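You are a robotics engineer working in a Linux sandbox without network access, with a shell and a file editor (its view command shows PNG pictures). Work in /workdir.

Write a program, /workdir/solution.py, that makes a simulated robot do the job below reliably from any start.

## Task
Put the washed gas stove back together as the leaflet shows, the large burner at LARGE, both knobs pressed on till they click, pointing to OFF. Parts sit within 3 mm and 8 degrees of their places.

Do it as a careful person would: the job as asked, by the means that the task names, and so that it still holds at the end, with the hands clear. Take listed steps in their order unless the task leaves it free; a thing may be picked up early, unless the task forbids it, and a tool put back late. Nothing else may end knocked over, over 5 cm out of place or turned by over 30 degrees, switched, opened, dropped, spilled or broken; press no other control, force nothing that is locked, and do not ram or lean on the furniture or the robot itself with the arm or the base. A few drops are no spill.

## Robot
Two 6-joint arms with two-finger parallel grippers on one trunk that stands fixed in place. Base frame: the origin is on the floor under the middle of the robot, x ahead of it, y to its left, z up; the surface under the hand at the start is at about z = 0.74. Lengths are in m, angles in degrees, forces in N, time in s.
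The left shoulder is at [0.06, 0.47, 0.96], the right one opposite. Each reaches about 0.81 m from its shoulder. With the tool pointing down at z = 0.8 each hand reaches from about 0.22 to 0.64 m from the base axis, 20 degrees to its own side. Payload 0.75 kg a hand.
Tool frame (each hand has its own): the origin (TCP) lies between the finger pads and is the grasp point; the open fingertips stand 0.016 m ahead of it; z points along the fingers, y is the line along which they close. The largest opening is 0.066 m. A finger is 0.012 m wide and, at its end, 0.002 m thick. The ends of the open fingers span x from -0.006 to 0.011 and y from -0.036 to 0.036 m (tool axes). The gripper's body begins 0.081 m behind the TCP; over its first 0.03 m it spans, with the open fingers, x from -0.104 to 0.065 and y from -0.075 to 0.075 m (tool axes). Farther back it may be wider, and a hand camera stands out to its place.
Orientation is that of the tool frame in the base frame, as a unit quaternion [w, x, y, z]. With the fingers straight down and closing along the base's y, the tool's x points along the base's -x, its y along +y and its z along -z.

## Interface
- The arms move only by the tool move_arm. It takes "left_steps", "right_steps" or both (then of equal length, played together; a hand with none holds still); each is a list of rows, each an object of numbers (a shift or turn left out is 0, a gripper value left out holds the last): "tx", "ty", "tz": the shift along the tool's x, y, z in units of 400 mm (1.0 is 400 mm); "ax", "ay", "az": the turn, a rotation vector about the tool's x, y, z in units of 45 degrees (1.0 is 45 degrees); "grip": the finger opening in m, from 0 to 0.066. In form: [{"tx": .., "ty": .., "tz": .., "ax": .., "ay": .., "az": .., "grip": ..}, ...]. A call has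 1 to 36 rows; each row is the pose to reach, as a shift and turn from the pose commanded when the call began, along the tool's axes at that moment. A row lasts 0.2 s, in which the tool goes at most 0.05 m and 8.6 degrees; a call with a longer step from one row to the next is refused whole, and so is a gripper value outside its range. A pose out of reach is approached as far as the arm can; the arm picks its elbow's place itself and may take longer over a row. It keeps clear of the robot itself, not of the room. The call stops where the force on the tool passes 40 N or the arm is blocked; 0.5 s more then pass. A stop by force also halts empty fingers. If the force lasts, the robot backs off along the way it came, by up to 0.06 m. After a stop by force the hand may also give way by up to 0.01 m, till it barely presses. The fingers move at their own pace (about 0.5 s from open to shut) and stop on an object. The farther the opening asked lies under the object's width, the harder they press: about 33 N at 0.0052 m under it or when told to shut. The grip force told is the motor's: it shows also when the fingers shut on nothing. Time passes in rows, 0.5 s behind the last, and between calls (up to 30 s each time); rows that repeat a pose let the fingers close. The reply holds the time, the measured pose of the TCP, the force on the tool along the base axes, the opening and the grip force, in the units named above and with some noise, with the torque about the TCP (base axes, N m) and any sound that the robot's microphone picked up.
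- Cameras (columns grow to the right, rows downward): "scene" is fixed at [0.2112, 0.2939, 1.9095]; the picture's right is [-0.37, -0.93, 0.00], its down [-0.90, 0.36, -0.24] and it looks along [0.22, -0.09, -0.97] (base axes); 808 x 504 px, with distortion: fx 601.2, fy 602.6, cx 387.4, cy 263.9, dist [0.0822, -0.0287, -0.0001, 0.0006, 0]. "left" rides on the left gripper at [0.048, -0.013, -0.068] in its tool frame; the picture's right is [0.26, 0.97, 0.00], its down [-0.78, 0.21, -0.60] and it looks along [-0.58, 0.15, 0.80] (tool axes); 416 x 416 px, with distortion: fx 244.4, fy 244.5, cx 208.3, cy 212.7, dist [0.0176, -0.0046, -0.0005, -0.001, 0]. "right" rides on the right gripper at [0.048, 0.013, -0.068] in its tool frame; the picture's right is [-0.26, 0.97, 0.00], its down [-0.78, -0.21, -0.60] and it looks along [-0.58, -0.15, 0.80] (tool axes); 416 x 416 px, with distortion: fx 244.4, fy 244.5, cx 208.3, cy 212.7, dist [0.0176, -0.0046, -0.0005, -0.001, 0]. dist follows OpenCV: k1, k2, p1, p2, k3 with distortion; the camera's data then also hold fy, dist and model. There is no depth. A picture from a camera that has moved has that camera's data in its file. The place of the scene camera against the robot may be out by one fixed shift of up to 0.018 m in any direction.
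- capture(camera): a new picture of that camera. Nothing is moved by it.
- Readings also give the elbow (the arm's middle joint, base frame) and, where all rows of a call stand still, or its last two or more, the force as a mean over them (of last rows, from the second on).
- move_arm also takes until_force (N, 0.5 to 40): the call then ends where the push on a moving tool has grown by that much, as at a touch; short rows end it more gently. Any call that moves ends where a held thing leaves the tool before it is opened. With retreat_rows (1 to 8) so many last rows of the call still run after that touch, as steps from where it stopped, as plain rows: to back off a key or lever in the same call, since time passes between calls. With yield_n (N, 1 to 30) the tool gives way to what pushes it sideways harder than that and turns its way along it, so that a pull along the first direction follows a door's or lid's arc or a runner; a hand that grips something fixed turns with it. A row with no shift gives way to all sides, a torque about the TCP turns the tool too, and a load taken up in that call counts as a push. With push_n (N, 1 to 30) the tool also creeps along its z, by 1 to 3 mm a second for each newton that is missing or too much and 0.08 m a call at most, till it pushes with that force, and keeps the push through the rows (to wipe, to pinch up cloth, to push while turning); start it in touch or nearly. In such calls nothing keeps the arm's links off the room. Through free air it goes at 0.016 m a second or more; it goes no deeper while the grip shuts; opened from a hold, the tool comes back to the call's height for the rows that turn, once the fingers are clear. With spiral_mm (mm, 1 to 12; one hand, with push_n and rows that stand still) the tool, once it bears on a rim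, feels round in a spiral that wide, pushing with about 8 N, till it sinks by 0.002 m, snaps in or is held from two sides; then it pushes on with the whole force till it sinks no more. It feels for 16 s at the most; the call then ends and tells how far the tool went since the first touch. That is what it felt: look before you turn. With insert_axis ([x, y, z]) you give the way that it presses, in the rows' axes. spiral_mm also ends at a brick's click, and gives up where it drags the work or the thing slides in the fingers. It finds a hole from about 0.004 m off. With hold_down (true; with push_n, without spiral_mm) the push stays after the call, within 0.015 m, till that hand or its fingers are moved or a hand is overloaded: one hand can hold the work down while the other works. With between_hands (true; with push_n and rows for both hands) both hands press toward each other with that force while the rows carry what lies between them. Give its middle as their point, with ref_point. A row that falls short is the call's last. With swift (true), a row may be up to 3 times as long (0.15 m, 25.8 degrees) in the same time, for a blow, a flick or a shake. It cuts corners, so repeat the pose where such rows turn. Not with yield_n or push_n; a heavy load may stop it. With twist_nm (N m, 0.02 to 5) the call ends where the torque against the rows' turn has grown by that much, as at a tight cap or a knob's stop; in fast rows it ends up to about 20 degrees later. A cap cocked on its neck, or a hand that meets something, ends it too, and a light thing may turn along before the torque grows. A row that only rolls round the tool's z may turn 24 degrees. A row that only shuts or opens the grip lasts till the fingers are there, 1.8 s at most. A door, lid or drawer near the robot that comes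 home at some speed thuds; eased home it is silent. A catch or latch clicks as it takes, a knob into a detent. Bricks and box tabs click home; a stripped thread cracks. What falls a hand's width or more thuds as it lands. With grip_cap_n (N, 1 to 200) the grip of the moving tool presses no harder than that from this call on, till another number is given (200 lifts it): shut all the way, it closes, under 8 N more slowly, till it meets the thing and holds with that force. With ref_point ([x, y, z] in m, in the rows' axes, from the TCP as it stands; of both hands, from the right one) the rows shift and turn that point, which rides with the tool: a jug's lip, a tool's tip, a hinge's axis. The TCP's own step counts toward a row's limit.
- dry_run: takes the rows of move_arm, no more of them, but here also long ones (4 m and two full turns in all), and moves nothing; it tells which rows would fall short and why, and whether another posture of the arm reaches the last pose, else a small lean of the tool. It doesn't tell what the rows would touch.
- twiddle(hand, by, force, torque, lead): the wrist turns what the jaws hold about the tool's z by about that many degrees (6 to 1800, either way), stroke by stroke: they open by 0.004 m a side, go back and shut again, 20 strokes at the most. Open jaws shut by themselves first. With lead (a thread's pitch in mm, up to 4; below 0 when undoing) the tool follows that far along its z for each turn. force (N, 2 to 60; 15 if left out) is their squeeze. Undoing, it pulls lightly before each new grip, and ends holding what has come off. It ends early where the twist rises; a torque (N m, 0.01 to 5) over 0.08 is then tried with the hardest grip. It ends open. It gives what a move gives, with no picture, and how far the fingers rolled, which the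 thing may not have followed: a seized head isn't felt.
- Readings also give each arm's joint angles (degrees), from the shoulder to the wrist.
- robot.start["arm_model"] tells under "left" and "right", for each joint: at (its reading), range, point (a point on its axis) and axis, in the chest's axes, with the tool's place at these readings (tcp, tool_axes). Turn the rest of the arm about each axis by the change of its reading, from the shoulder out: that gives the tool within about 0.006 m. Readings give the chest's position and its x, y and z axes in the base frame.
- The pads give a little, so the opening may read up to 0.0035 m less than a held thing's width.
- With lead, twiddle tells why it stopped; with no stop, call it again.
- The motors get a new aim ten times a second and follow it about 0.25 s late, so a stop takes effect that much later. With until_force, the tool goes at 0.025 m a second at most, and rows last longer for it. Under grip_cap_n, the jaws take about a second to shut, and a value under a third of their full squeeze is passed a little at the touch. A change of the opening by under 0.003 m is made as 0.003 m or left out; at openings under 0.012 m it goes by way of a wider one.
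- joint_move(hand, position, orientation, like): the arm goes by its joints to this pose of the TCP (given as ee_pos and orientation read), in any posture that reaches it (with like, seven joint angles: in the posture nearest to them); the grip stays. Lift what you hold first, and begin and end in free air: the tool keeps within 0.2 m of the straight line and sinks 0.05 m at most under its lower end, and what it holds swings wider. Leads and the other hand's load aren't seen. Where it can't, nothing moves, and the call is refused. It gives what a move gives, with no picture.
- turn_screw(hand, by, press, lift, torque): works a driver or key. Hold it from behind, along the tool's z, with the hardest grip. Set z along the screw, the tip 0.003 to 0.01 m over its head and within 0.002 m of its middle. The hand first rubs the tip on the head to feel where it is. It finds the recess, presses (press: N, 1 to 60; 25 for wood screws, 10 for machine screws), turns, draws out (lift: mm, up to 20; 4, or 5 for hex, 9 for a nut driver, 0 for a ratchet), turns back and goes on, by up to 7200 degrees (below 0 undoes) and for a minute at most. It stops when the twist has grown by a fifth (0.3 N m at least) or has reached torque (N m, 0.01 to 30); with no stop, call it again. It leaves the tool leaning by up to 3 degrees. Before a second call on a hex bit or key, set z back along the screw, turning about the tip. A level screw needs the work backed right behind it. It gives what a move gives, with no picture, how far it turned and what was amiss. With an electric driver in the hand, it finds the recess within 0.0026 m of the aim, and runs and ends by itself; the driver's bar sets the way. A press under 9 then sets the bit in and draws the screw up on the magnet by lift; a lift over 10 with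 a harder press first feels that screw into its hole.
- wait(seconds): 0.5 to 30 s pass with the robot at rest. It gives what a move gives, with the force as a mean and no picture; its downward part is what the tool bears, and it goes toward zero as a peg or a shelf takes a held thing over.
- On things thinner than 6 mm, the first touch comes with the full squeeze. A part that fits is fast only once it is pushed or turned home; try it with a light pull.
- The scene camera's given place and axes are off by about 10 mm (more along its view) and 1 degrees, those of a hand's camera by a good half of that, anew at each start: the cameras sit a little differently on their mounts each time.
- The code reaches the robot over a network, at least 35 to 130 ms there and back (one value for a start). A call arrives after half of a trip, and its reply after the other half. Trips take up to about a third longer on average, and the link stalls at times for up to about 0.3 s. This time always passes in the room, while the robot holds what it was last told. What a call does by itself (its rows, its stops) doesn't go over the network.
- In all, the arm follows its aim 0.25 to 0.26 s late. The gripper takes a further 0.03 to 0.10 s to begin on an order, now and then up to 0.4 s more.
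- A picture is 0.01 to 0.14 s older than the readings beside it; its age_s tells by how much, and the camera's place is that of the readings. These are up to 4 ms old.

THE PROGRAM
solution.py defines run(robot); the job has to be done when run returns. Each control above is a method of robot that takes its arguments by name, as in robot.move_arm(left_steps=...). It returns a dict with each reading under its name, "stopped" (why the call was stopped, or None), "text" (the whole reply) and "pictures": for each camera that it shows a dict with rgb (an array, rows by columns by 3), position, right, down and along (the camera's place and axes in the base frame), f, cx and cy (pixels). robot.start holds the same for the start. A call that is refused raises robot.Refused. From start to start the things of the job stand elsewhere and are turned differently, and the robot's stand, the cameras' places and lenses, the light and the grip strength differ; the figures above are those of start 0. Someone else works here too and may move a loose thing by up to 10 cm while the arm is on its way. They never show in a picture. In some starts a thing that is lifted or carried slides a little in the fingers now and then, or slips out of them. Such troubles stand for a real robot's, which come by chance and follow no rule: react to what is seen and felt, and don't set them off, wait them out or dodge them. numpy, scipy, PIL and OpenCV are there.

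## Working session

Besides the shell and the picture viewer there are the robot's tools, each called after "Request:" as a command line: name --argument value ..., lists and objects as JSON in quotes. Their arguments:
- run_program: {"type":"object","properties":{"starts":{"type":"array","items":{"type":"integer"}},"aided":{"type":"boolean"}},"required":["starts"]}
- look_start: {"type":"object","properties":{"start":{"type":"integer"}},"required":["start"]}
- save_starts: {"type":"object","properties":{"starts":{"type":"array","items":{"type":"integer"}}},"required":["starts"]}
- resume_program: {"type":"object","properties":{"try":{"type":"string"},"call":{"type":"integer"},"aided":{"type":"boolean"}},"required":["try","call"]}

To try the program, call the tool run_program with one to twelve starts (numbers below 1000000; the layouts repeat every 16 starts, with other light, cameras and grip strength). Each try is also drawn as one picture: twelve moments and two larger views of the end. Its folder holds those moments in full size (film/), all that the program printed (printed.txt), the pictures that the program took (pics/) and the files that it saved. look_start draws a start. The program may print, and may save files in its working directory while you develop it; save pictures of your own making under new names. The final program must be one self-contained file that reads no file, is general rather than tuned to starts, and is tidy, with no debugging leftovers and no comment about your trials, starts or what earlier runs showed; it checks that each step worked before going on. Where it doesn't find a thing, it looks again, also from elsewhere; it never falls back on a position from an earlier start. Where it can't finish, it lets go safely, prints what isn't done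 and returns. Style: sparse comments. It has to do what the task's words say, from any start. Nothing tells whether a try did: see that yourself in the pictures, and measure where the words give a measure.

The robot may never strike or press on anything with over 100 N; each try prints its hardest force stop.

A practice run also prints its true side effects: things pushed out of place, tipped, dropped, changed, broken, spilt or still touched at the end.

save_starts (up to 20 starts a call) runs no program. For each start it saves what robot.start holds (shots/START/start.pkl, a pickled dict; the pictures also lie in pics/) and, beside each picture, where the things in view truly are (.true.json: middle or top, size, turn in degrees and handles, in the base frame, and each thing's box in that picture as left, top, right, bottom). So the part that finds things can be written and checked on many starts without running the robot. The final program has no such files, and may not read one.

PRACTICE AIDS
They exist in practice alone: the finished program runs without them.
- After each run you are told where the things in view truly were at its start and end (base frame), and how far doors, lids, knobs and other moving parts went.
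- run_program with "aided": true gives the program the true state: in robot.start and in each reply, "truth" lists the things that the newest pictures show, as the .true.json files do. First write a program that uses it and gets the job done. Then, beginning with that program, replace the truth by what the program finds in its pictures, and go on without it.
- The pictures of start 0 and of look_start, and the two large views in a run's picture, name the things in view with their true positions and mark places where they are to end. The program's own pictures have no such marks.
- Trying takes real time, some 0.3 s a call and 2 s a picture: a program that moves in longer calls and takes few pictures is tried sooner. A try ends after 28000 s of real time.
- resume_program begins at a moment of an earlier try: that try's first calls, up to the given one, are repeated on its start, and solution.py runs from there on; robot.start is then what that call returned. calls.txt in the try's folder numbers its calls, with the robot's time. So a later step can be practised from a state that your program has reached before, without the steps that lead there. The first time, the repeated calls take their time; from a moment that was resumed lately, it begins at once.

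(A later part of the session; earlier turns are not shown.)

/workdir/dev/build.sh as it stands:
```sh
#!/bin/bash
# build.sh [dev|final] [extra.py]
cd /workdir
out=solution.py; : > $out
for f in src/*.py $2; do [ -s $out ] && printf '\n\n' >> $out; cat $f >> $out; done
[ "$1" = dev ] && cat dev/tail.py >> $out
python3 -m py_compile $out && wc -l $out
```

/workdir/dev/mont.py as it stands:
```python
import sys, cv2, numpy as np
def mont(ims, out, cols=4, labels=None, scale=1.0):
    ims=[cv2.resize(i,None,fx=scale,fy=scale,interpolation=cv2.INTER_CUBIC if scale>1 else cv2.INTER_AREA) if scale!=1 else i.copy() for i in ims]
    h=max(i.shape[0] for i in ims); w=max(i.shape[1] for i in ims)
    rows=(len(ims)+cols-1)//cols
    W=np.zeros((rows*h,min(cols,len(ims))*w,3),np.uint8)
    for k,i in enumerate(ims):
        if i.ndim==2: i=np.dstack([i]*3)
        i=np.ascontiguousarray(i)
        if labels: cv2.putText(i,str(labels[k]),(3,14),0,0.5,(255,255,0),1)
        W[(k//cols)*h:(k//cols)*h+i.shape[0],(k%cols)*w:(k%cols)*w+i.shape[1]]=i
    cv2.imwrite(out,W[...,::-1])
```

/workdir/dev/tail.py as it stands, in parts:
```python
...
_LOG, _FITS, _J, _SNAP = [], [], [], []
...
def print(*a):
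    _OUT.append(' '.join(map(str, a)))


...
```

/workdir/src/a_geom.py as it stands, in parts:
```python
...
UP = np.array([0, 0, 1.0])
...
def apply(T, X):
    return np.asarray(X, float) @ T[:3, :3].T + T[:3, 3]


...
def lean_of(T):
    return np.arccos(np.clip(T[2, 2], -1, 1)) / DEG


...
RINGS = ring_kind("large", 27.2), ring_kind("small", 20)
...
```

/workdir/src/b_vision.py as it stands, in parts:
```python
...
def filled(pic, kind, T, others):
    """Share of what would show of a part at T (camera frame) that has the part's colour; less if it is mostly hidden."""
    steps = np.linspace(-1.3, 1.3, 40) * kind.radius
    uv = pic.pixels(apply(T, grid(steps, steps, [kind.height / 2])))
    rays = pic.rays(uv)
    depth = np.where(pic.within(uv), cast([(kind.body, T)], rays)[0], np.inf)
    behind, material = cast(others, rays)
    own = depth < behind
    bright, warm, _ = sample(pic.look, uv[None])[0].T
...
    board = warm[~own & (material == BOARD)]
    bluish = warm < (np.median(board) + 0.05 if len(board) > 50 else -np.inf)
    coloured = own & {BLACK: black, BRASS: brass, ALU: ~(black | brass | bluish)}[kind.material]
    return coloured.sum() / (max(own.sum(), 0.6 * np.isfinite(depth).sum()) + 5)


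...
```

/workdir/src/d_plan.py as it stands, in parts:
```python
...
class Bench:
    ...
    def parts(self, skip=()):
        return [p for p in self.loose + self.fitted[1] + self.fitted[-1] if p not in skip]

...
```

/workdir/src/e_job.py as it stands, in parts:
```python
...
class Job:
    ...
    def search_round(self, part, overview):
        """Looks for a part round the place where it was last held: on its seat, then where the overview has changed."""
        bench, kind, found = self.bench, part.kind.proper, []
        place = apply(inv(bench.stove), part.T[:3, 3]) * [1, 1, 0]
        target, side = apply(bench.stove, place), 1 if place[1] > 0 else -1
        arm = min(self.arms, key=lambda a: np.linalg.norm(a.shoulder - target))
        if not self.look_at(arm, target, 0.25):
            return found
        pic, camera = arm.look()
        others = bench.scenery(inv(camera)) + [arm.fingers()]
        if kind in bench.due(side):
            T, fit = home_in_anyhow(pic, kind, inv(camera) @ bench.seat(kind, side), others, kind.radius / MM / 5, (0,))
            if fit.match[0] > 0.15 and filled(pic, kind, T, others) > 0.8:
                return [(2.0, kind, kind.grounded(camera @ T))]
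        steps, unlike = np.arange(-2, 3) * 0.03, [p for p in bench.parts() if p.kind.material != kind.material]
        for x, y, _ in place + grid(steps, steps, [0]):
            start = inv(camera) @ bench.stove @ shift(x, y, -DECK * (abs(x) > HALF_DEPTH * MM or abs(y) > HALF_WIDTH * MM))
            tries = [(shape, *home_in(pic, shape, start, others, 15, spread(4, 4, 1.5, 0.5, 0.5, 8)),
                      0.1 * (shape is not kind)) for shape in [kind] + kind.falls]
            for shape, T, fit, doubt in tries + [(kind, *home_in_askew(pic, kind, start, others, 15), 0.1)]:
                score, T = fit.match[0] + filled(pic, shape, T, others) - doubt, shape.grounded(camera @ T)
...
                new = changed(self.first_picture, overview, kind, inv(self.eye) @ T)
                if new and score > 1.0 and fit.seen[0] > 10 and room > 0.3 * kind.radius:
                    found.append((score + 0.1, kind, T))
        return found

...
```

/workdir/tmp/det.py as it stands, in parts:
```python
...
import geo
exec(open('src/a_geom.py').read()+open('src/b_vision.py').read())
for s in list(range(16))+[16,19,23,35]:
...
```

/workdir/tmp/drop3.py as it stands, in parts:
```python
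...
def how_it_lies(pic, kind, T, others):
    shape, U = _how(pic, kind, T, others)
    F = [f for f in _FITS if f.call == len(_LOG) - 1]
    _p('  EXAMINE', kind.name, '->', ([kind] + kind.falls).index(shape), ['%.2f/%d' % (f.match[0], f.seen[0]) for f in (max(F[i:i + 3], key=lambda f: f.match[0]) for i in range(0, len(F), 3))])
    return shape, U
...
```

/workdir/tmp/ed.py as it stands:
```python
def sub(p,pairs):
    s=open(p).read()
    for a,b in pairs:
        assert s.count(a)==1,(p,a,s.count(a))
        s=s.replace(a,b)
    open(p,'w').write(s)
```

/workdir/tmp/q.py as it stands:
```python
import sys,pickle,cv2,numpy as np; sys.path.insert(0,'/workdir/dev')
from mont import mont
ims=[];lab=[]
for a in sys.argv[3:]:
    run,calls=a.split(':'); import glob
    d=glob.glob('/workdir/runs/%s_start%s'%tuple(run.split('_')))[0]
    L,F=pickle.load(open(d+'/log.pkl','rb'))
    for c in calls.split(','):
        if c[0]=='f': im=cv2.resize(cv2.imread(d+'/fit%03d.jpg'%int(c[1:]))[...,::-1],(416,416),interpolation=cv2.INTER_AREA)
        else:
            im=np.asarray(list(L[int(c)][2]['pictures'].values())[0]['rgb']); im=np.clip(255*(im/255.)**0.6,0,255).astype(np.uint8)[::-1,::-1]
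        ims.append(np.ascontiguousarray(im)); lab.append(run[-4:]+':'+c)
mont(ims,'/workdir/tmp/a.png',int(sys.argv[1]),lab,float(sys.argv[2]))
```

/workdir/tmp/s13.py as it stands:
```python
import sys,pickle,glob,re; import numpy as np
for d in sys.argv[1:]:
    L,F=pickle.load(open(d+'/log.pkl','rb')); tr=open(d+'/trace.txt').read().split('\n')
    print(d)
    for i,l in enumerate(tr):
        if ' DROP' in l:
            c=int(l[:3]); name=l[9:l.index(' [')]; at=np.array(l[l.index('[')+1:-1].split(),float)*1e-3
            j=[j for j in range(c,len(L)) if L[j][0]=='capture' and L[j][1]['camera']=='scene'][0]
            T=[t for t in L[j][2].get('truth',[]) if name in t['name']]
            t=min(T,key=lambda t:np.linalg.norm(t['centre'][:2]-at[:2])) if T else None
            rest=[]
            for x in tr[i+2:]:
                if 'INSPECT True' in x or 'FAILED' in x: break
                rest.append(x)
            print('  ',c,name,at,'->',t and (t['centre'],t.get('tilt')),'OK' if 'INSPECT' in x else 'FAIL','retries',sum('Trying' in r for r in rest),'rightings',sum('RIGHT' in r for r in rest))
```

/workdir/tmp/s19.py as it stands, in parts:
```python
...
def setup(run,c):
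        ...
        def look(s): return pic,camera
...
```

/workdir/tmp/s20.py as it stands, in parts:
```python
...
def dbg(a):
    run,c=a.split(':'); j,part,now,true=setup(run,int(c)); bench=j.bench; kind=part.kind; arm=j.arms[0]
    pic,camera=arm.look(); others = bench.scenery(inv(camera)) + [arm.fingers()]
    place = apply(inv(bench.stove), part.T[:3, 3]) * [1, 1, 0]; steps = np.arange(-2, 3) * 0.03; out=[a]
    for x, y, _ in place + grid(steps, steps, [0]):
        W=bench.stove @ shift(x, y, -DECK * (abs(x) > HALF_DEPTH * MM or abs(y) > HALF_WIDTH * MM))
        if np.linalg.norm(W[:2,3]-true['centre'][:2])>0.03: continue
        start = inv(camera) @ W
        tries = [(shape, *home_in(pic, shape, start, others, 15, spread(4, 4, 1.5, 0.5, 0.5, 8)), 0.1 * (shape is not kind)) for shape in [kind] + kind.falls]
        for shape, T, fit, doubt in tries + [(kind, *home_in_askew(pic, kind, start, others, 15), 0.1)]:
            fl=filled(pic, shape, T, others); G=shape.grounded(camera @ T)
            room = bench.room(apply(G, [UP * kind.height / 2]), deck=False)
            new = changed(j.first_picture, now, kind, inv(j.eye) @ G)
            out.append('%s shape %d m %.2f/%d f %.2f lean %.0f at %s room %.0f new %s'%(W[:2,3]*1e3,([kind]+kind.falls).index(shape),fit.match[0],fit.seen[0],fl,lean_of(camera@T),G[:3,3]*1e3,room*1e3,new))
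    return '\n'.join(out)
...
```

```bash
cd /workdir; tail -n +29 tmp/s19.txt | cut -c1-200; python3 - <<'EOF'
import sys; sys.path.insert(0,'tmp')
from ed import sub
sub('src/e_job.py',[("""        steps, unlike = np.arange(-2, 3) * 0.03, [p for p in bench.parts() if p.kind.material != kind.material]
""","""        steps = np.arange(-2, 3) * 0.03
"""),("""                room = bench.room(apply(T, [UP * kind.height / 2]), unlike, deck=False)
""","""                foils = [p for p in bench.parts() if p.kind.material != kind.material
                         and (kind in RINGS or np.linalg.norm((p.T - T)[:2, 3]) < 0.04)]
                room = bench.room(apply(T, [UP * kind.height / 2]), foils, deck=False)
""")])
EOF
export OMP_NUM_THREADS=1 OPENBLAS_NUM_THREADS=1; sleep 60; python3 tmp/s20.py 034_5617:329; python3 - <<'EOF'
import sys; sys.path.insert(0,'/workdir/tmp')
from s19 import *
j,part,now,true=setup('034_5617',329); pic,camera=j.arms[0].look()
np.set_printoptions(precision=2)
print(pic.look[::-1,::-1][258:300:3,196:226:2,1])
EOF
```

```text
034_5618:512 knob true [0.351, 0.042, 0.758] tilt 0 | [(1.84, [357.0, 44.0, 746.0])]  118s
034_5619:60 drip pan true [0.543, 0.432, 0.752] tilt 0 | [(1.72, [540.0, 433.0, 745.0])]  24s
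034_5619:114 small burner cap true [0.462, -0.051, 0.754] tilt 0 | [(1.85, [462.0, -51.0, 745.0])]  17s
034_5619:498 large burner base true [0.574, 0.005, 0.816] tilt 0 | [(1.94, [570.0, 4.0, 801.0])]  35s
034_5619:552 large flame ring true [0.658, 0.23, 0.829] tilt 38 | [(1.71, [662.0, 225.0, 800.0])]  36s
034_5617:329
[355.9  222.04] shape 0 m 0.15/91 f 0.28 lean 0 at [369.33 216.88 745.98] room 134 new True
[355.9  222.04] shape 1 m 0.16/91 f 0.28 lean 0 at [369.29 216.92 745.98] room 134 new True
[355.9  222.04] shape 2 m 0.36/54 f 0.57 lean 0 at [371.44 232.14 746.02] room 124 new True
[355.9  222.04] shape 0 m 0.22/82 f 0.30 lean 33 at [372.84 212.97 746.79] room 133 new True
[385.9 222.2] shape 0 m 0.16/87 f 0.24 lean 0 at [386.1  223.15 746.01] room 117 new True
[385.9 222.2] shape 1 m 0.16/87 f 0.24 lean 0 at [386.05 223.16 746.  ] room 117 new True
[385.9 222.2] shape 2 m 0.43/53 f 0.66 lean 0 at [378.77 224.99 745.93] room 122 new True
[385.9 222.2] shape 0 m 0.22/92 f 0.22 lean 12 at [383.74 223.64 746.46] room 118 new True
[[ 0.    0.01  0.02  0.02  0.02  0.03  0.16  0.53  0.9   0.79  0.81  0.83  0.8   0.62  0.27]
 [ 0.01  0.02  0.02  0.01  0.02  0.15  0.54  0.91  0.65  0.76  0.88  0.97  0.82  0.47  0.18]
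 [ 0.01  0.01  0.02  0.03  0.12  0.46  0.86  0.95  1.03  1.    0.94  0.83  0.54  0.21  0.09]
 [ 0.02  0.02  0.02  0.12  0.43  0.81  0.97  0.69  0.62  0.73  0.88  0.64  0.27  0.13  0.04]
 [ 0.03  0.03  0.08  0.36  0.69  0.81  0.83  0.89  0.95  0.86  0.69  0.37  0.17  0.09  0.02]
 [ 0.02  0.06  0.33  0.61  0.87  1.01  0.94  0.85  0.88  0.77  0.47  0.3   0.18  0.05 -0.  ]
 [ 0.04  0.23  0.52  0.72  0.78  0.8   0.93  0.9   0.7   0.56  0.41  0.31  0.09  0.01 -0.  ]
 [ 0.12  0.36  0.49  0.8   0.81  0.73  0.74  0.76  0.64  0.47  0.41  0.21  0.03 -0.01  0.  ]
 [ 0.32  0.46  0.51  0.63  0.85  0.82  0.82  0.68  0.52  0.49  0.3   0.07 -0.01 -0.02 -0.  ]
 [ 0.49  0.67  0.68  0.58  0.56  0.56  0.63  0.52  0.46  0.35  0.11  0.01 -0.   -0.01 -0.01]
 [ 0.62  0.8   0.94  0.86  0.74  0.68  0.52  0.42  0.33  0.16  0.03 -0.   -0.    0.    0.  ]
 [ 0.72  0.81  0.78  0.8   0.88  0.71  0.47  0.26  0.16  0.06  0.01 -0.   -0.   -0.   -0.01]
 [ 0.76  0.86  0.83  0.71  0.77  0.59  0.29  0.14  0.06  0.01 -0.    0.   -0.   -0.    0.  ]
 [ 0.64  0.69  0.83  0.82  0.59  0.36  0.14  0.06  0.01 -0.01 -0.01 -0.    0.01 -0.   -0.01]]
```

```bash
cd /workdir; python3 - <<'EOF'
import sys; sys.path.insert(0,'tmp')
from ed import sub
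sub('src/b_vision.py',[("""    black, brass = bright < 0.55 * np.percentile(pic.look[..., 0], 75), warm > 0.5
""","""    black, brass = bright < 0.55 * np.percentile(pic.look[..., 0], 75), warm > min(np.median(warm[~own]) + 0.42, 0.65)
"""),("ALU: ~(black | brass | bluish)}","ALU: ~(black | bluish) & (warm < 0.65)}")])
EOF
export OMP_NUM_THREADS=1 OPENBLAS_NUM_THREADS=1; python3 tmp/s19.py 034_5617:329 034_5619:552 034_5617:147 034_5617:193 034_5616:129 034_5615:249 034_5617:308 034_5614:256 | cut -c1-250; grep -A2 "249 SEARCH" runs/034_start5615/trace.txt | cut -c1-200;  python3 tmp/r1.py | grep -i -e knob -e '^[0-9]' | head -40
```

```text
034_5617:329 large flame ring true [0.376, 0.222, 0.773] tilt 90 | [(1.18, [379.0, 225.0, 746.0])]  35s
034_5619:552 large flame ring true [0.658, 0.23, 0.829] tilt 38 | [(1.67, [662.0, 225.0, 800.0])]  34s
034_5617:147 large burner base true [0.543, 0.188, 0.816] tilt 0 | [(1.97, [545.0, 193.0, 801.0]), (1.76, [535.0, 261.0, 801.0]), (1.37, [596.0, 213.0, 801.0]), (1.25, [499.0, 144.0, 801.0]), (1.24, [595.0, 169.0, 801.0]), (1.17, [542.0, 150.0, 799.0
034_5617:193 small burner base true [0.568, 0.093, 0.819] tilt 0 | [(1.82, [573.0, 95.0, 802.0]), (1.76, [629.0, 169.0, 805.0]), (1.75, [542.0, 32.0, 798.0]), (1.61, [585.0, 175.0, 801.0]), (1.49, [643.0, 28.0, 797.0]), (1.35, [586.0, 13.0, 799.0]), 
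034_5616:129 large burner base true [0.612, 0.235, 0.823] tilt 14 | [(1.81, [614.0, 239.0, 805.0]), (1.59, [538.0, 248.0, 801.0]), (1.31, [676.0, 208.0, 801.0]), (1.29, [699.0, 262.0, 801.0]), (1.2, [545.0, 309.0, 801.0])]  35s
034_5615:249 small burner base true [0.427, 0.161, 0.761] tilt 0 | [(1.36, [574.0, 72.0, 801.0]), (1.24, [521.0, 133.0, 801.0]), (1.22, [532.0, 98.0, 801.0]), (1.15, [557.0, 191.0, 801.0])]  31s
034_5617:308 large flame ring true [0.524, 0.269, 0.814] tilt 14 | [(1.28, [527.0, 273.0, 801.0])]  36s
034_5614:256 large flame ring true [0.43, 0.147, 0.752] tilt 0 | [(1.87, [434.0, 146.0, 746.0])]  37s
249 SEARCH small burner base [543.2 142.4 860. ] [(1.41, [574.0, 72.0, 801.0]), (1.11, [558.0, 192.0, 808.0]), (1.1, [526.0, 128.0, 801.0])]
263 survey [('small burner base', 430, 158), ('large flame ring', 416, 283), ('small flame ring', 316, 85), ('large burner cap', 426, 467), ('small burner cap', 308, 5), ('pan support', 666, 606), ('p
267   EXAMINE small burner base -> 0 ['0.51/155', '0.24/116', '0.27/154']
knob 180 [-0.   0.  24.8] 24.800000000000008 [ 0.   0.  14.8] 0.0552
knob 122 [-2.54  0.   18.93] 34.70081804581824 [ 0.    0.   10.34] 0.0552
knob 180 [ 0.41 -0.22] right c 64.0 t1 57 lean 78 [-188.6   -38.8    18.48] 2.4s
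knob 180 [ 0.36 -0.02] right c 63.9 t1 57 lean 78 [-188.6   -38.8    18.48] 2.0s
knob 122 [0.29 0.27] left c 19.2 t1 18 lean 54 [-188.6    85.4    20.81] 0.9s
knob 122 [0.37 0.22] left c 11.6 t1 45 lean 32 [-188.6    44.     14.86] 2.1s
knob 122 [0.41 0.36] left c 60.1 t1 0 lean 77 [-188.6    44.     17.38] 0.3s
knob 180 [0.38 0.02] left c 64.9 t1 50 lean 85 [-188.6    85.4    18.65] 1.1s
knob 180 [0.4  0.09] left c 70.8 t1 24 lean 111 [-188.6    85.4    18.55] 0.5s
knob 122 [ 0.32 -0.08] right c 10.0 t1 50 lean 27 [-188.6   -80.2    14.86] 1.7s
knob 122 [0.27 0.33] left c 23.7 t1 10 lean 52 [-188.6     2.6    46.73] 0.4s
knob 122 [0.28 0.22] left c 22.6 t1 10 lean 52 [-188.6    44.     46.73] 0.7s
knob 180 [0.44 0.54] left c 64.8 t1 50 lean 85 [-188.6   -38.8    18.65] 1.4s
knob 180 [0.45 0.33] left c 73.0 t1 18 lean 117 [-188.6    44.     17.85] 0.3s
knob 122 [0.44 0.08] NONE 0 0.1s
knob 180 [ 0.45 -0.14] right c 65.6 t1 50 lean 85 [-188.6   -80.2    18.65] 1.4s
knob 122 [0.44 0.49] left c 22.1 t1 10 lean 52 [-188.6    85.4    46.73] 0.4s
knob 180 [ 0.38 -0.03] left c 72.7 t1 24 lean 111 [-188.6    85.4    18.55] 0.2s
1 53
```

```bash
cd /workdir; grep -h "SEARCH.*base" runs/034_start561[467]/trace.txt | cut -c1-330; python3 tmp/q.py 2 1.2 034_5617:147,193
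```

```text
123 SEARCH large burner base [435.3 -58.8 830.4] [(2.0, [432.0, -59.0, 747.0])]
189 SEARCH small burner base [531.3  43.6 863. ] [(1.94, [529.0, 46.0, 801.0]), (1.33, [578.0, 61.0, 801.0]), (1.23, [502.0, 10.0, 801.0]), (1.21, [543.0, -33.0, 801.0]), (1.15, [571.0, 118.0, 801.0])]
129 SEARCH large burner base [614.1 235.  845.6] [(1.59, [538.0, 248.0, 801.0]), (1.27, [689.0, 220.0, 801.0]), (1.27, [614.0, 242.0, 807.0]), (1.2, [545.0, 309.0, 801.0]), (1.14, [690.0, 301.0, 802.0])]
141 SEARCH large burner base [614.1 235.  845.6] [(1.72, [537.0, 248.0, 801.0]), (1.29, [613.0, 242.0, 807.0]), (1.27, [688.0, 220.0, 801.0]), (1.17, [570.0, 221.0, 801.0]), (1.16, [543.0, 312.0, 801.0]), (1.14, [690.0, 302.0, 801.0])]
153 SEARCH large burner base [614.1 235.  845.6] [(1.81, [614.0, 238.0, 810.0]), (1.49, [539.0, 248.0, 801.0]), (1.28, [690.0, 218.0, 801.0]), (1.19, [571.0, 221.0, 801.0]), (1.19, [545.0, 306.0, 801.0]), (1.14, [692.0, 302.0, 802.0])]
207 SEARCH small burner base [484.5 170.9 861.6] [(1.65, [484.0, 174.0, 808.0]), (1.53, [487.0, 140.0, 801.0])]
147 SEARCH large burner base [549.8 188.5 839.8] [(1.97, [545.0, 193.0, 801.0]), (1.76, [535.0, 261.0, 801.0]), (1.32, [593.0, 172.0, 801.0]), (1.29, [625.0, 214.0, 801.0]), (1.18, [490.0, 179.0, 809.0]), (1.17, [535.0, 136.0, 801.0])]
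193 SEARCH small burner base [570.6  96.2 861.8] [(1.7, [644.0, 165.0, 801.0]), (1.67, [570.0, 97.0, 806.0]), (1.61, [585.0, 175.0, 801.0]), (1.6, [569.0, 36.0, 801.0]), (1.28, [529.0, 131.0, 801.0]), (1.21, [646.0, 32.0, 807.0])]
210 SEARCH small burner base [570.6  96.2 861.8] [(1.45, [609.0, 163.0, 801.0]), (1.44, [556.0, 50.0, 801.0]), (1.27, [528.0, 133.0, 801.0]), (1.26, [587.0, 20.0, 801.0]), (1.18, [645.0, 29.0, 807.0]), (1.18, [572.0, 173.0, 801.0])]
223 SEARCH small burner base [570.6  96.2 861.8] [(1.55, [568.0, 161.0, 801.0]), (1.44, [607.0, 166.0, 801.0]), (1.3, [585.0, 21.0, 801.0]), (1.29, [638.0, 160.0, 802.0]), (1.24, [647.0, 33.0, 807.0]), (1.22, [528.0, 130.0, 801.0])]
236 SEARCH small burner base [570.6  96.2 861.8] [(1.64, [543.0, 30.0, 802.0]), (1.53, [567.0, 161.0, 801.0]), (1.36, [639.0, 160.0, 801.0]), (1.32, [602.0, 167.0, 801.0]), (1.28, [586.0, 21.0, 801.0]), (1.21, [646.0, 33.0, 807.0])]
255 SEARCH small burner base [570.6  96.2 861.8] [(1.67, [570.0, 97.0, 806.0]), (1.62, [568.0, 37.0, 801.0]), (1.54, [566.0, 160.0, 801.0]), (1.29, [610.0, 165.0, 802.0]), (1.28, [530.0, 133.0, 801.0]), (1.23, [646.0, 32.0, 807.0])]
```

View /workdir/tmp/a.png

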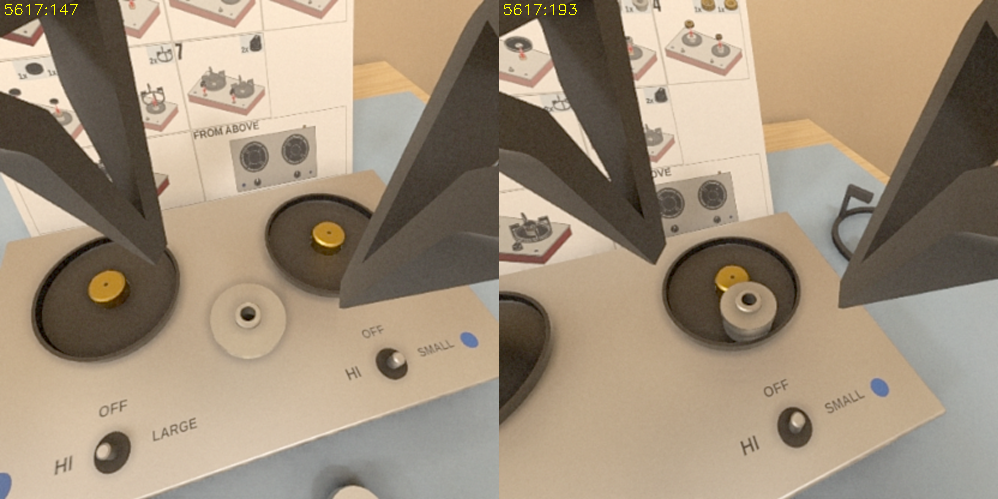

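```bash
cd /workdir; python3 - <<'EOF'
import sys; sys.path.insert(0,'tmp')
from ed import sub
sub('tmp/drop3.py',[("""    F = [f for f in _FITS if f.call == len(_LOG) - 1]
""",""),("""['%.2f/%d' % (f.match[0], f.seen[0]) for f in (max(F[i:i + 3], key=lambda f: f.match[0]) for i in range(0, len(F), 3))])""","""'lean %.0f' % lean_of(_J[0].out.pose @ _J[0].out.mount @ U), (_J[0].out.pose @ _J[0].out.mount @ U)[:3, 3] * 1e3, 'KEPT' if U is T else '')""")])
EOF
rm -rf tmp/src_035; cp -r src tmp/src_035; dev/build.sh dev tmp/drop3.py
```

```text
1903 solution.py
```

Request:
run_program --starts '[5614,5616,5617,5618,5619,5620]' --aided true

```text
start 5614: the program ran to its end; ended at 2012 s after 654 calls; force stops 0; side effects: none; picture: runs/035_start5614/film.png
truly, at the start (base frame, m): table-top gas stove middle [0.599, 0.092, 0.782], turned -90.0 degrees; drip pan middle [0.442, 0.427, 0.752], turned 20.0 degrees; large burner base middle [0.422, -0.073, 0.761], turned -90.0 degrees; large flame ring middle [0.421, 0.147, 0.752], turned -90.0 degrees; large burner cap middle [0.346, 0.285, 0.754], turned 26.0 degrees; pan support middle [0.639, 0.433, 0.776], turned 42.0 degrees; drip pan middle [0.382, -0.247, 0.752], turned -171.0 degrees; small burner base middle [0.352, 0.102, 0.761], turned 116.0 degrees; small flame ring middle [0.311, -0.02, 0.752], turned -75.0 degrees; small burner cap middle [0.51, -0.199, 0.754], turned 121.0 degrees; pan support middle [0.677, -0.254, 0.776], turned 128.0 degrees; stove knob middle [0.374, 0.21, 0.758], turned 173.0 degrees; stove knob middle [0.349, 0.04, 0.758], turned 7.0 degrees; blue work board middle [0.623, 0.092, 0.743], turned -90.0 degrees
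truly, at the end (base frame, m): table-top gas stove middle [0.599, 0.092, 0.782], turned -90.0 degrees; drip pan middle [0.62, 0.193, 0.807], turned 89.0 degrees; large burner base middle [0.621, 0.192, 0.819], turned -109.0 degrees; large flame ring middle [0.622, 0.192, 0.834], turned -119.0 degrees; large burner cap middle [0.622, 0.191, 0.842], turned -82.0 degrees; pan support middle [0.621, 0.192, 0.831], turned 1.0 degrees; drip pan middle [0.622, -0.007, 0.807], turned -59.0 degrees; small burner base middle [0.622, -0.009, 0.819], turned 89.0 degrees; small flame ring middle [0.621, -0.009, 0.834], turned -74.0 degrees; small burner cap middle [0.621, -0.008, 0.842], turned 71.0 degrees; pan support middle [0.632, -0.05, 0.84], turned 178.0 degrees; stove knob middle [0.505, 0.192, 0.817], turned -91.0 degrees; stove knob middle [0.505, -0.008, 0.817], turned -89.0 degrees; tomato carton middle [0.39, 0.661, 0.759], turned -4.0 degrees
Trying again: dropped
Trying again: the pan support was not found
Trying again: the pan support was not found
FAILED pan support the pan support was not found
cpu 745 s, pictures 215

start 5616: the program ran to its end; ended at 2626 s after 649 calls; force stops 0; side effects: none; picture: runs/035_start5616/film.png
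truly, at the start (base frame, m): table-top gas stove middle [0.597, 0.169, 0.782], turned -91.0 degrees; drip pan middle [0.454, 0.502, 0.752], turned -171.0 degrees; large burner base middle [0.338, -0.151, 0.761], turned 139.0 degrees; large flame ring middle [0.418, 0.113, 0.752], turned -135.0 degrees; large burner cap middle [0.361, 0.377, 0.754], turned -91.0 degrees; pan support middle [0.678, 0.507, 0.776], turned 49.0 degrees; drip pan middle [0.452, -0.129, 0.752], turned -91.0 degrees; small burner base middle [0.387, 0.282, 0.761], turned -146.0 degrees; small flame ring middle [0.305, 0.069, 0.752], turned -24.0 degrees; small burner cap middle [0.32, 0.169, 0.754], turned -177.0 degrees; pan support middle [0.646, -0.194, 0.776], turned -59.0 degrees; stove knob middle [0.315, 0.313, 0.758], turned -15.0 degrees; stove knob middle [0.372, -0.004, 0.758], turned -165.0 degrees; blue work board middle [0.622, 0.168, 0.743], turned -91.0 degrees
truly, at the end (base frame, m): table-top gas stove middle [0.597, 0.169, 0.782], turned -91.0 degrees; drip pan middle [0.62, 0.268, 0.807], turned -112.0 degrees; large burner base middle [0.62, 0.268, 0.819], turned 144.0 degrees; large flame ring middle [0.62, 0.268, 0.834], turned 82.0 degrees; large burner cap middle [0.619, 0.268, 0.842], turned 49.0 degrees; pan support middle [0.62, 0.268, 0.831], turned -1.0 degrees; drip pan middle [0.617, 0.069, 0.807], turned -50.0 degrees; small burner base middle [0.617, 0.069, 0.819], turned -134.0 degrees; small flame ring middle [0.616, 0.07, 0.834], turned 77.0 degrees; small burner cap middle [0.616, 0.07, 0.842], turned -73.0 degrees; pan support middle [0.616, 0.07, 0.831], turned 0.0 degrees; stove knob middle [0.538, 0.256, 0.819], turned -80.0 degrees; stove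 knob middle [0.372, -0.004, 0.758], turned -165.0 degrees; tomato carton middle [0.39, 0.711, 0.759], turned -4.0 degrees
truly, parts that move: brown carton right bottom flap turns from 90 (shut) to 0 (open) degrees: -0 at the start, -0 to -0 on the way, -0 at the end
Trying again: the hands cannot get at the knob
Trying again: the hands cannot get at the knob
Trying again: the hands cannot get at the knob
FAILED knob the knob could not be fitted
cpu 4112 s, pictures 212

start 5617: the program ran to its end; ended at 1773 s after 681 calls; force stops 0; side effects: none; picture: runs/035_start5617/film.png
truly, at the start (base frame, m): table-top gas stove middle [0.582, 0.193, 0.782], turned -90.0 degrees; drip pan middle [0.451, 0.52, 0.752], turned -7.0 degrees; large burner base middle [0.404, 0.028, 0.761], turned -90.0 degrees; large flame ring middle [0.304, 0.239, 0.752], turned -59.0 degrees; large burner cap middle [0.343, 0.398, 0.754], turned -90.0 degrees; pan support middle [0.66, 0.535, 0.776], turned 113.0 degrees; drip pan middle [0.384, -0.136, 0.752], turned 31.0 degrees; small burner base middle [0.408, 0.151, 0.761], turned 48.0 degrees; small flame ring middle [0.395, 0.289, 0.752], turned 154.0 degrees; small burner cap middle [0.302, 0.085, 0.754], turned -179.0 degrees; pan support middle [0.649, -0.14, 0.776], turned -19.0 degrees; stove knob middle [0.309, 0.325, 0.758], turned 164.0 degrees; stove knob middle [0.311, 0.156, 0.758], turned 42.0 degrees
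truly, at the end (base frame, m): table-top gas stove middle [0.582, 0.193, 0.782], turned -90.0 degrees; drip pan middle [0.605, 0.294, 0.807], turned 31.0 degrees; large burner base middle [0.604, 0.293, 0.819], turned -95.0 degrees; large flame ring middle [0.605, 0.292, 0.834], turned 22.0 degrees; large burner cap middle [0.605, 0.293, 0.842], turned 170.0 degrees; pan support middle [0.605, 0.293, 0.831], turned 91.0 degrees; drip pan middle [0.603, 0.094, 0.807], turned 60.0 degrees; small burner base middle [0.604, 0.093, 0.819], turned -4.0 degrees; small flame ring middle [0.603, 0.094, 0.834], turned 87.0 degrees; small burner cap middle [0.602, 0.094, 0.842], turned -90.0 degrees; pan support middle [0.602, 0.094, 0.831], turned 90.0 degrees; stove knob middle [0.489, 0.293, 0.817], turned -90.0 degrees; stove knob middle [0.488, 0.093, 0.817], turned -91.0 degrees; tomato carton middle [0.34, 0.761, 0.759], turned -4.0 degrees
truly, parts that move: brown carton right bottom flap turns from 90 (shut) to 0 (open) degrees: -0 at the start, -0 to -0 on the way, -0 at the end
Trying again: dropped
Trying again: dropped
Trying again: dropped
Trying again: dropped
cpu 450 s, pictures 219

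start 5618: the program ran to its end; ended at 6321 s after 1432 calls; force stops 0; side effects: none; picture: runs/035_start5618/film.png
truly, at the start (base frame, m): table-top gas stove middle [0.59, 0.153, 0.782], turned -90.0 degrees; drip pan middle [0.45, 0.453, 0.752], turned -90.0 degrees; large burner base middle [0.413, -0.012, 0.761], turned -90.0 degrees; large flame ring middle [0.386, 0.226, 0.752], turned -136.0 degrees; large burner cap middle [0.316, 0.456, 0.754], turned 81.0 degrees; pan support middle [0.665, 0.536, 0.776], turned -174.0 degrees; drip pan middle [0.407, -0.217, 0.752], turned -136.0 degrees; small burner base middle [0.487, 0.554, 0.761], turned -1.0 degrees; small flame ring middle [0.408, 0.133, 0.752], turned 122.0 degrees; small burner cap middle [0.335, -0.087, 0.754], turned -95.0 degrees; pan support middle [0.644, -0.246, 0.776], turned -105.0 degrees; stove knob middle [0.302, 0.191, 0.758], turned 104.0 degrees; stove knob middle [0.315, 0.051, 0.758], turned -4.0 degrees
truly, at the end (base frame, m): table-top gas stove middle [0.591, 0.153, 0.782], turned -90.0 degrees; drip pan middle [0.612, 0.253, 0.807], turned -11.0 degrees; large burner base middle [0.502, 0.033, 0.824], turned -171.0 degrees; large flame ring middle [0.386, 0.224, 0.752], turned -137.0 degrees; large burner cap middle [0.316, 0.456, 0.754], turned 81.0 degrees; pan support middle [0.613, 0.054, 0.831], turned 90.0 degrees; drip pan middle [0.612, 0.054, 0.807], turned -159.0 degrees; small burner base middle [0.612, 0.053, 0.819], turned -125.0 degrees; small flame ring middle [0.613, 0.054, 0.834], turned 77.0 degrees; small burner cap middle [0.613, 0.055, 0.842], turned -101.0 degrees; pan support middle [0.535, -0.09, 0.81],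 turned -51.0 degrees; stove knob middle [0.497, 0.253, 0.817], turned -91.0 degrees; stove knob middle [0.432, 0.056, 0.759], turned -92.0 degrees; tomato carton middle [0.39, 0.711, 0.759], turned -4.0 degrees
truly, parts that move: brown carton back bottom flap turns from 90 (shut) to 0 (open) degrees: 0 at the start, 0 to 0 on the way, 0 at the end
Trying again: the hands cannot get at the knob
Trying again: the hands cannot get at the knob
Trying again: the hands cannot get at the knob
FAILED knob the knob could not be fitted
cpu 4501 s, pictures 468

start 5619: the program ran to its end; ended at 2947 s after 783 calls; force stops 0; side effects: none; picture: runs/035_start5619/film.png
truly, at the start (base frame, m): table-top gas stove middle [0.668, 0.147, 0.782], turned -89.0 degrees; drip pan middle [0.524, 0.445, 0.752], turned -89.0 degrees; large burner base middle [0.409, -0.158, 0.761], turned 97.0 degrees; large flame ring middle [0.396, 0.22, 0.752], turned -166.0 degrees; large burner cap middle [0.409, 0.387, 0.754], turned -134.0 degrees; pan support middle [0.697, 0.535, 0.776], turned -105.0 degrees; drip pan middle [0.53, -0.243, 0.752], turned -173.0 degrees; small burner base middle [0.388, 0.047, 0.761], turned -149.0 degrees; small flame ring middle [0.4, 0.134, 0.752], turned 18.0 degrees; small burner cap middle [0.462, -0.048, 0.754], turned -99.0 degrees; pan support middle [0.734, -0.224, 0.776], turned -39.0 degrees; stove knob middle [0.389, 0.301, 0.758], turned -96.0 degrees; stove knob middle [0.478, 0.082, 0.758], turned -102.0 degrees; blue work board middle [0.693, 0.147, 0.743], turned -89.0 degrees
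truly, at the end (base frame, m): table-top gas stove middle [0.668, 0.147, 0.782], turned -89.0 degrees; drip pan middle [0.689, 0.248, 0.807], turned -41.0 degrees; large burner base middle [0.689, 0.248, 0.819], turned 81.0 degrees; large burner cap middle [0.689, 0.247, 0.842], turned -43.0 degrees; pan support middle [0.689, 0.248, 0.831], turned -179.0 degrees; drip pan middle [0.692, 0.048, 0.807], turned 168.0 degrees; small burner base middle [0.692, 0.048, 0.819], turned 173.0 degrees; small flame ring middle [0.691, 0.048, 0.834], turned 102.0 degrees; small burner cap middle [0.69, 0.048, 0.842], turned -78.0 degrees; pan support middle [0.692, 0.048, 0.831], turned 1.0 degrees; stove knob middle [0.573, 0.246, 0.817], turned -89.0 degrees; stove knob middle [0.535, 0.011, 0.759], turned 1.0 degrees; tomato carton middle [0.44, 0.711, 0.759], turned -4.0 degrees
truly, parts that move: brown carton right bottom flap turns from 90 (shut) to 0 (open) degrees: -0 at the start, -0 to -0 on the way, -0 at the end; brown carton back bottom flap turns from 90 (shut) to 0 (open) degrees: 0 at the start, 0 to 0 on the way, 0 at the end; brown carton right wall turns from 90 (shut) to 0 (open) degrees: 2 at the start, 2 to 2 on the way, 2 at the end
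Trying again: the hands cannot get at the knob
Trying again: the hands cannot get at the knob
Trying again: the hands cannot get at the knob
FAILED knob the knob could not be fitted
cpu 1176 s, pictures 259

start 5620: the program ran to its end; ended at 3229 s after 971 calls; force stops 0; side effects: none; picture: runs/035_start5620/film.png
truly, at the start (base frame, m): table-top gas stove middle [0.601, 0.018, 0.782], turned -89.0 degrees; drip pan middle [0.395, 0.371, 0.752], turned 29.0 degrees; large burner base middle [0.322, -0.026, 0.761], turned 112.0 degrees; large flame ring middle [0.327, 0.06, 0.752], turned -16.0 degrees; large burner cap middle [0.32, 0.212, 0.754], turned 12.0 degrees; pan support middle [0.655, 0.371, 0.776], turned 48.0 degrees; drip pan middle [0.382, -0.321, 0.752], turned -114.0 degrees; small burner base middle [0.425, 0.017, 0.761], turned -89.0 degrees; small flame ring middle [0.436, -0.084, 0.752], turned -59.0 degrees; small burner cap middle [0.621, -0.25, 0.754], turned 95.0 degrees; pan support middle [0.687, -0.371, 0.776], turned -98.0 degrees; stove knob middle [0.421, 0.154, 0.758], turned 32.0 degrees; stove knob middle [0.357, -0.1, 0.758], turned -69.0 degrees
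truly, at the end (base frame, m): table-top gas stove middle [0.601, 0.018, 0.782], turned -89.0 degrees; drip pan middle [0.622, 0.117, 0.807], turned -100.0 degrees; large burner base middle [0.623, 0.117, 0.819], turned 102.0 degrees; large flame ring middle [0.624, 0.117, 0.834], turned -21.0 degrees; large burner cap middle [0.623, 0.118, 0.842], turned -131.0 degrees; pan support middle [0.622, 0.118, 0.831], turned 1.0 degrees; drip pan middle [0.624, -0.082, 0.807], turned 151.0 degrees; small burner base middle [0.624, -0.082, 0.819], turned -72.0 degrees; small flame ring middle [0.623, -0.083, 0.834], turned -27.0 degrees; small burner cap middle [0.623, -0.084, 0.842], turned 127.0 degrees; pan support middle [0.642, -0.223, 0.811], turned -92.0 degrees; stove knob middle [0.507, 0.117, 0.817], turned -90.0 degrees; stove knob middle [0.509, -0.083, 0.817], turned -88.0 degrees; brown carton right bottom flap middle [0.375, 0.852, 0.745], turned to -0.0 degrees (shut 90.0, open 0.0); brown carton back bottom flap middle [0.371, 0.888, 0.752], turned to 0.0 degrees (shut 90.0, open 0.0); tomato carton middle [0.39, 0.561, 0.759], turned -4.0 degrees
truly, parts that move: brown carton right bottom flap turns from 90 (shut) to 0 (open) degrees: -0 at the start, -0 to -0 on the way, -0 at the end; brown carton back bottom flap turns from 90 (shut) to 0 (open) degrees: 0 at the start, 0 to 0 on the way, 0 at the end; brown carton right wall turns from 90 (shut) to 0 (open) degrees: 2 at the start, 2 to 2 on the way, 2 at the end; brown carton right top flap turns from 90 (shut) to 0 (open) degrees: -0 at the start, -0 to -0 on the way, -0 at the end
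Trying again: the pan support was not found
FAILED pan support the pan support was not found
Trying again: dropped
Trying again: dropped
cpu 1709 s, pictures 317
```

```bash
cd /workdir; python3 tmp/s13.py runs/035_* | cut -c1-200
```

```text
runs/035_start5614
   110 large burner base [ 0.436  -0.0603  0.8309] -> ([0.431, -0.064, 0.761], 0) OK retries 0 rightings 0
   183 small burner base [0.5317 0.003  0.8659] -> ([0.528, 0.002, 0.817], 5) OK retries 0 rightings 0
   243 large flame ring [0.4392 0.1442 0.8596] -> ([0.434, 0.143, 0.752], 0) OK retries 0 rightings 0
   297 small flame ring [ 0.4359 -0.0032  0.871 ] -> ([0.431, -0.006, 0.752], 0) OK retries 0 rightings 0
   357 large burner cap [0.6201 0.1916 0.8791] -> ([0.621, 0.193, 0.842], 0) OK retries 0 rightings 0
   443 pan support [0.6258 0.1981 0.8654] -> ([0.622, 0.195, 0.834], 2) OK retries 0 rightings 0
   499 pan support [ 0.6404 -0.0416  0.894 ] -> ([0.632, -0.05, 0.84], 7) FAIL retries 2 rightings 0
runs/035_start5616
   100 large burner base [0.6161 0.235  0.8468] -> ([0.613, 0.233, 0.823], 15) OK retries 0 rightings 0
   149 small burner base [0.4894 0.1719 0.8626] -> ([0.481, 0.168, 0.816], 0) OK retries 0 rightings 0
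   197 large flame ring [0.4584 0.132  0.8625] -> ([0.404, 0.129, 0.752], 180) OK retries 0 rightings 1
   291 large burner cap [0.6212 0.2766 0.8795] -> ([0.633, 0.252, 0.849], 0) OK retries 0 rightings 0
   342 small burner cap [0.3878 0.1509 0.8779] -> ([0.401, 0.187, 0.754], 180) OK retries 0 rightings 1
   470 knob [0.5046 0.2738 0.886 ] -> ([0.538, 0.256, 0.819], 92) FAIL retries 11 rightings 0
runs/035_start5617
   50 drip pan [0.5766 0.3619 0.8528] -> ([0.573, 0.36, 0.807], 0) OK retries 0 rightings 0
   153 large burner base [0.5477 0.1852 0.8403] -> ([0.539, 0.184, 0.816], 0) OK retries 0 rightings 0
   204 small burner base [0.5668 0.0966 0.86  ] -> ([0.571, 0.095, 0.819], 0) OK retries 0 rightings 0
   256 large flame ring [0.5755 0.2811 0.8687] -> ([0.523, 0.257, 0.807], 0) OK retries 0 rightings 0
   359 large burner cap [0.4416 0.386  0.8681] -> ([0.418, 0.384, 0.754], 180) OK retries 0 rightings 1
   456 pan support [0.655  0.5191 0.8685] -> ([0.652, 0.514, 0.776], 0) OK retries 0 rightings 0
   533 pan support [0.6033 0.0931 0.8898] -> ([0.603, 0.092, 0.831], 0) OK retries 0 rightings 0
   638 knob [0.3111 0.1145 0.8797] -> ([0.307, 0.112, 0.758], 0) OK retries 0 rightings 0
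runs/035_start5618
   49 drip pan [0.6059 0.2776 0.8539] -> ([0.599, 0.273, 0.82], 14) OK retries 8 rightings 0
   256 drip pan [ 0.5701 -0.0078  0.8433] -> ([0.56, -0.013, 0.807], 0) OK retries 0 rightings 0
   306 large burner base [0.4919 0.0578 0.8347] -> ([0.501, 0.055, 0.817], 3) FAIL retries 11 rightings 0
   600 small burner base [0.5064 0.5449 0.8546] -> ([0.506, 0.54, 0.761], 0) OK retries 0 rightings 0
   696 small burner cap [0.6136 0.0552 0.8826] -> ([0.612, 0.053, 0.842], 0) OK retries 1 rightings 0
   877 pan support [0.5532 0.0014 0.8834] -> ([0.535, -0.09, 0.81], 35) OK retries 0 rightings 0
   968 knob [0.3746 0.2137 0.8868] -> ([0.365, 0.223, 0.771], 0) OK retries 1 rightings 0
   110  knob [0.4686 0.0502 0.8893] -> ([0.315, 0.051, 0.758], 0) FAIL retries 11 rightings 0
runs/035_start5619
   54 drip pan [0.5424 0.4298 0.8476] -> ([0.545, 0.431, 0.752], 0) OK retries 0 rightings 0
   185 large burner base [ 0.532  -0.0422  0.8368] -> ([0.386, -0.145, 0.761], 180) OK retries 9 rightings 8
   713 knob [0.5306 0.25   0.8948] -> ([0.409, 0.245, 0.758], 0) OK retries 0 rightings 0
   765 knob [0.5716 0.0425 0.8913] -> ([0.535, 0.011, 0.759], 121) FAIL retries 11 rightings 0
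runs/035_start5620
   85 drip pan [ 0.4263 -0.2911  0.8485] -> ([0.424, -0.293, 0.752], 0) OK retries 0 rightings 0
   136 large burner base [ 0.3328 -0.0284  0.839 ] -> ([0.332, -0.028, 0.761], 0) OK retries 0 rightings 0
   188 small burner base [ 0.5984 -0.0563  0.8617] -> ([0.596, -0.06, 0.823], 15) OK retries 0 rightings 0
   353 large burner cap [0.4803 0.1577 0.8715] -> ([0.491, 0.244, 0.756], 14) OK retries 0 rightings 0
   460 pan support [0.6467 0.377  0.8523] -> ([0.646, 0.372, 0.776], 0) OK retries 0 rightings 0
   515 pan support [ 0.651  -0.1539  0.8879] -> ([0.645, -0.223, 0.811], 35) FAIL retries 9 rightings 0
   825 knob [0.5044 0.1178 0.878 ] -> ([0.403, 0.139, 0.758], 0) OK retries 0 rightings 0
   904 knob [ 0.4457 -0.0774  0.8924] -> ([0.442, -0.079, 0.758], 0) OK retries 0 rightings 0
```

```bash
cd /workdir; f(){ grep -A$3 "^ *$2 DROP" runs/035_start$1/trace.txt | sed 's/survey.*//' | cut -c1-150; echo; }; f 5614 499 6; f 5620 515 34; f 5618 306 40
```

```text
499 DROP pan support [640.4 -41.6 894. ]
Trying again: dropped
508 SEARCH pan support [640.4 -41.6 894. ] []
528 
Trying again: the pan support was not found
536 SEARCH pan support [640.4 -41.6 894. ] []
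556 

515 DROP pan support [ 651.  -153.9  887.9]
Trying again: dropped
524 SEARCH pan support [ 651.  -153.9  887.9] []
544 
Trying again: the pan support was not found
552 SEARCH pan support [ 651.  -153.9  887.9] []
572 
Trying again: the pan support was not found
580 SEARCH pan support [ 651.  -153.9  887.9] [(1.1, [652.0, -218.0, 740.0])]
600 
602   EXAMINE pan support -> 0 lean 0 [ 651.5 -218.   739.6] KEPT
602 PICK pan support right tilt 24 t=1700
604   MISS sight the pan support is not where it was m 0.16/359
Trying again: the pan support is not where it was
613 SEARCH pan support [ 651.  -153.9  887.9] []
633 
Trying again: the pan support was not found
641 SEARCH pan support [ 651.  -153.9  887.9] [(1.12, [652.0, -218.0, 739.0])]
661 
663   EXAMINE pan support -> 0 lean 0 [ 651.9 -217.9  739.3] KEPT
663 PICK pan support right tilt 24 t=1976
665   MISS sight the pan support is not where it was m 0.16/325
Trying again: the pan support is not where it was
674 SEARCH pan support [ 651.  -153.9  887.9] []
694 
Trying again: the pan support was not found
702 SEARCH pan support [ 651.  -153.9  887.9] [(1.16, [667.0, -214.0, 726.0])]
722 
724   EXAMINE pan support -> 0 lean 0 [ 667.  -214.3  726.1] KEPT
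724 PICK pan support right tilt 24 t=2253
726   MISS sight the pan support is not where it was m 0.08/303
Trying again: the pan support is not where it was
735 SEARCH pan support [ 651.  -153.9  887.9] []
755 
Trying again: the pan support was not found

306 DROP large burner base [491.9  57.8 834.7]
Trying again: dropped
315 SEARCH large burner base [491.9  57.8 834.7] [(1.42, [547.0, 104.0, 801.0]), (1.42, [500.0, 5.0, 801.0]), (1.3, [554.0, -1.0, 801.0]), (1.17, [496
315 
317   EXAMINE large burner base -> 0 lean 28 [566.1  93.5 815.8] 
317 PICK large burner base left tilt 24 t=947
319   MISS sight the large burner base is not where it was m 0.11/154
Trying again: the large burner base is not where it was
328 SEARCH large burner base [491.9  57.8 834.7] [(1.49, [487.0, 7.0, 801.0]), (1.36, [554.0, 124.0, 800.0]), (1.31, [552.0, -0.0, 801.0]), (1.27, [49
328 
333   EXAMINE large burner base -> 0 lean 0 [486.5   7.2 800.6] KEPT
333 PICK large burner base left tilt 24 t=1040
338   sight [0.  0.  1.1] z 55.7 pad [-3.6 -2.5 69.1] m 0.27/98
340   MISS sight the large burner base is not where it was m 0.21/75
Trying again: the large burner base is not where it was
349 SEARCH large burner base [491.9  57.8 834.7] [(1.58, [492.0, 17.0, 801.0]), (1.4, [555.0, 121.0, 802.0]), (1.35, [552.0, -1.0, 801.0]), (1.17, [49
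349 
354   EXAMINE large burner base -> 0 lean 0 [492.3  16.8 801.3] KEPT
354 PICK large burner base left tilt 24 t=1150
359   sight [0.  0.  1.2] z 56.6 pad [-4.7 -7.6 69.8] m 0.42/68
361   MISS sight the large burner base is not where it was m 0.19/69
Trying again: the large burner base is not where it was
370 SEARCH large burner base [491.9  57.8 834.7] [(1.6, [492.0, 16.0, 801.0]), (1.36, [559.0, 122.0, 802.0]), (1.34, [553.0, -1.0, 801.0]), (1.23, [49
370 
375   EXAMINE large burner base -> 0 lean 0 [492.3  16.3 801.3] KEPT
375 PICK large burner base left tilt 24 t=1260
380   sight [ 0.   0.  -4.8] z 50.5 pad [-8.2 -5.3 75.1] m 0.21/73
383   sight [0. 0. 1.] z 56.3 pad [ 8.  -2.4 38.3] m 0.20/84
386   sight [ 0.   0.  -3.2] z 52.1 pad [ 1.5 -2.3 25.6] m 0.15/74
390   sight [0.  0.  2.4] z 57.7 pad [ 1.6  3.8 14.9] m 0.29/78
394   MISS sight the large burner base is not where it was m 0.38/15
Trying again: the large burner base is not where it was
403 SEARCH large burner base [491.9  57.8 834.7] [(1.33, [553.0, -1.0, 801.0]), (1.31, [560.0, 121.0, 802.0]), (1.3, [500.0, 4.0, 801.0]), (1.23, [497
403 
408   EXAMINE large burner base -> 0 lean 36 [532.7   7.9 810.5] 
408 PICK large burner base left tilt 18 t=1386
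413   sight [-3.5  1.2 -5.3] z 58.1 pad [ 40.2 -17.4  59.1] m 0.20/67
415   MISS sight the large burner base is not where it was m 0.23/107
Trying again: the large burner base is not where it was
424 SEARCH large burner base [491.9  57.8 834.7] [(1.46, [488.0, 7.0, 801.0]), (1.31, [552.0, -0.0, 801.0]), (1.29, [547.0, 103.0, 801.0]), (1.21, [49
424 
```

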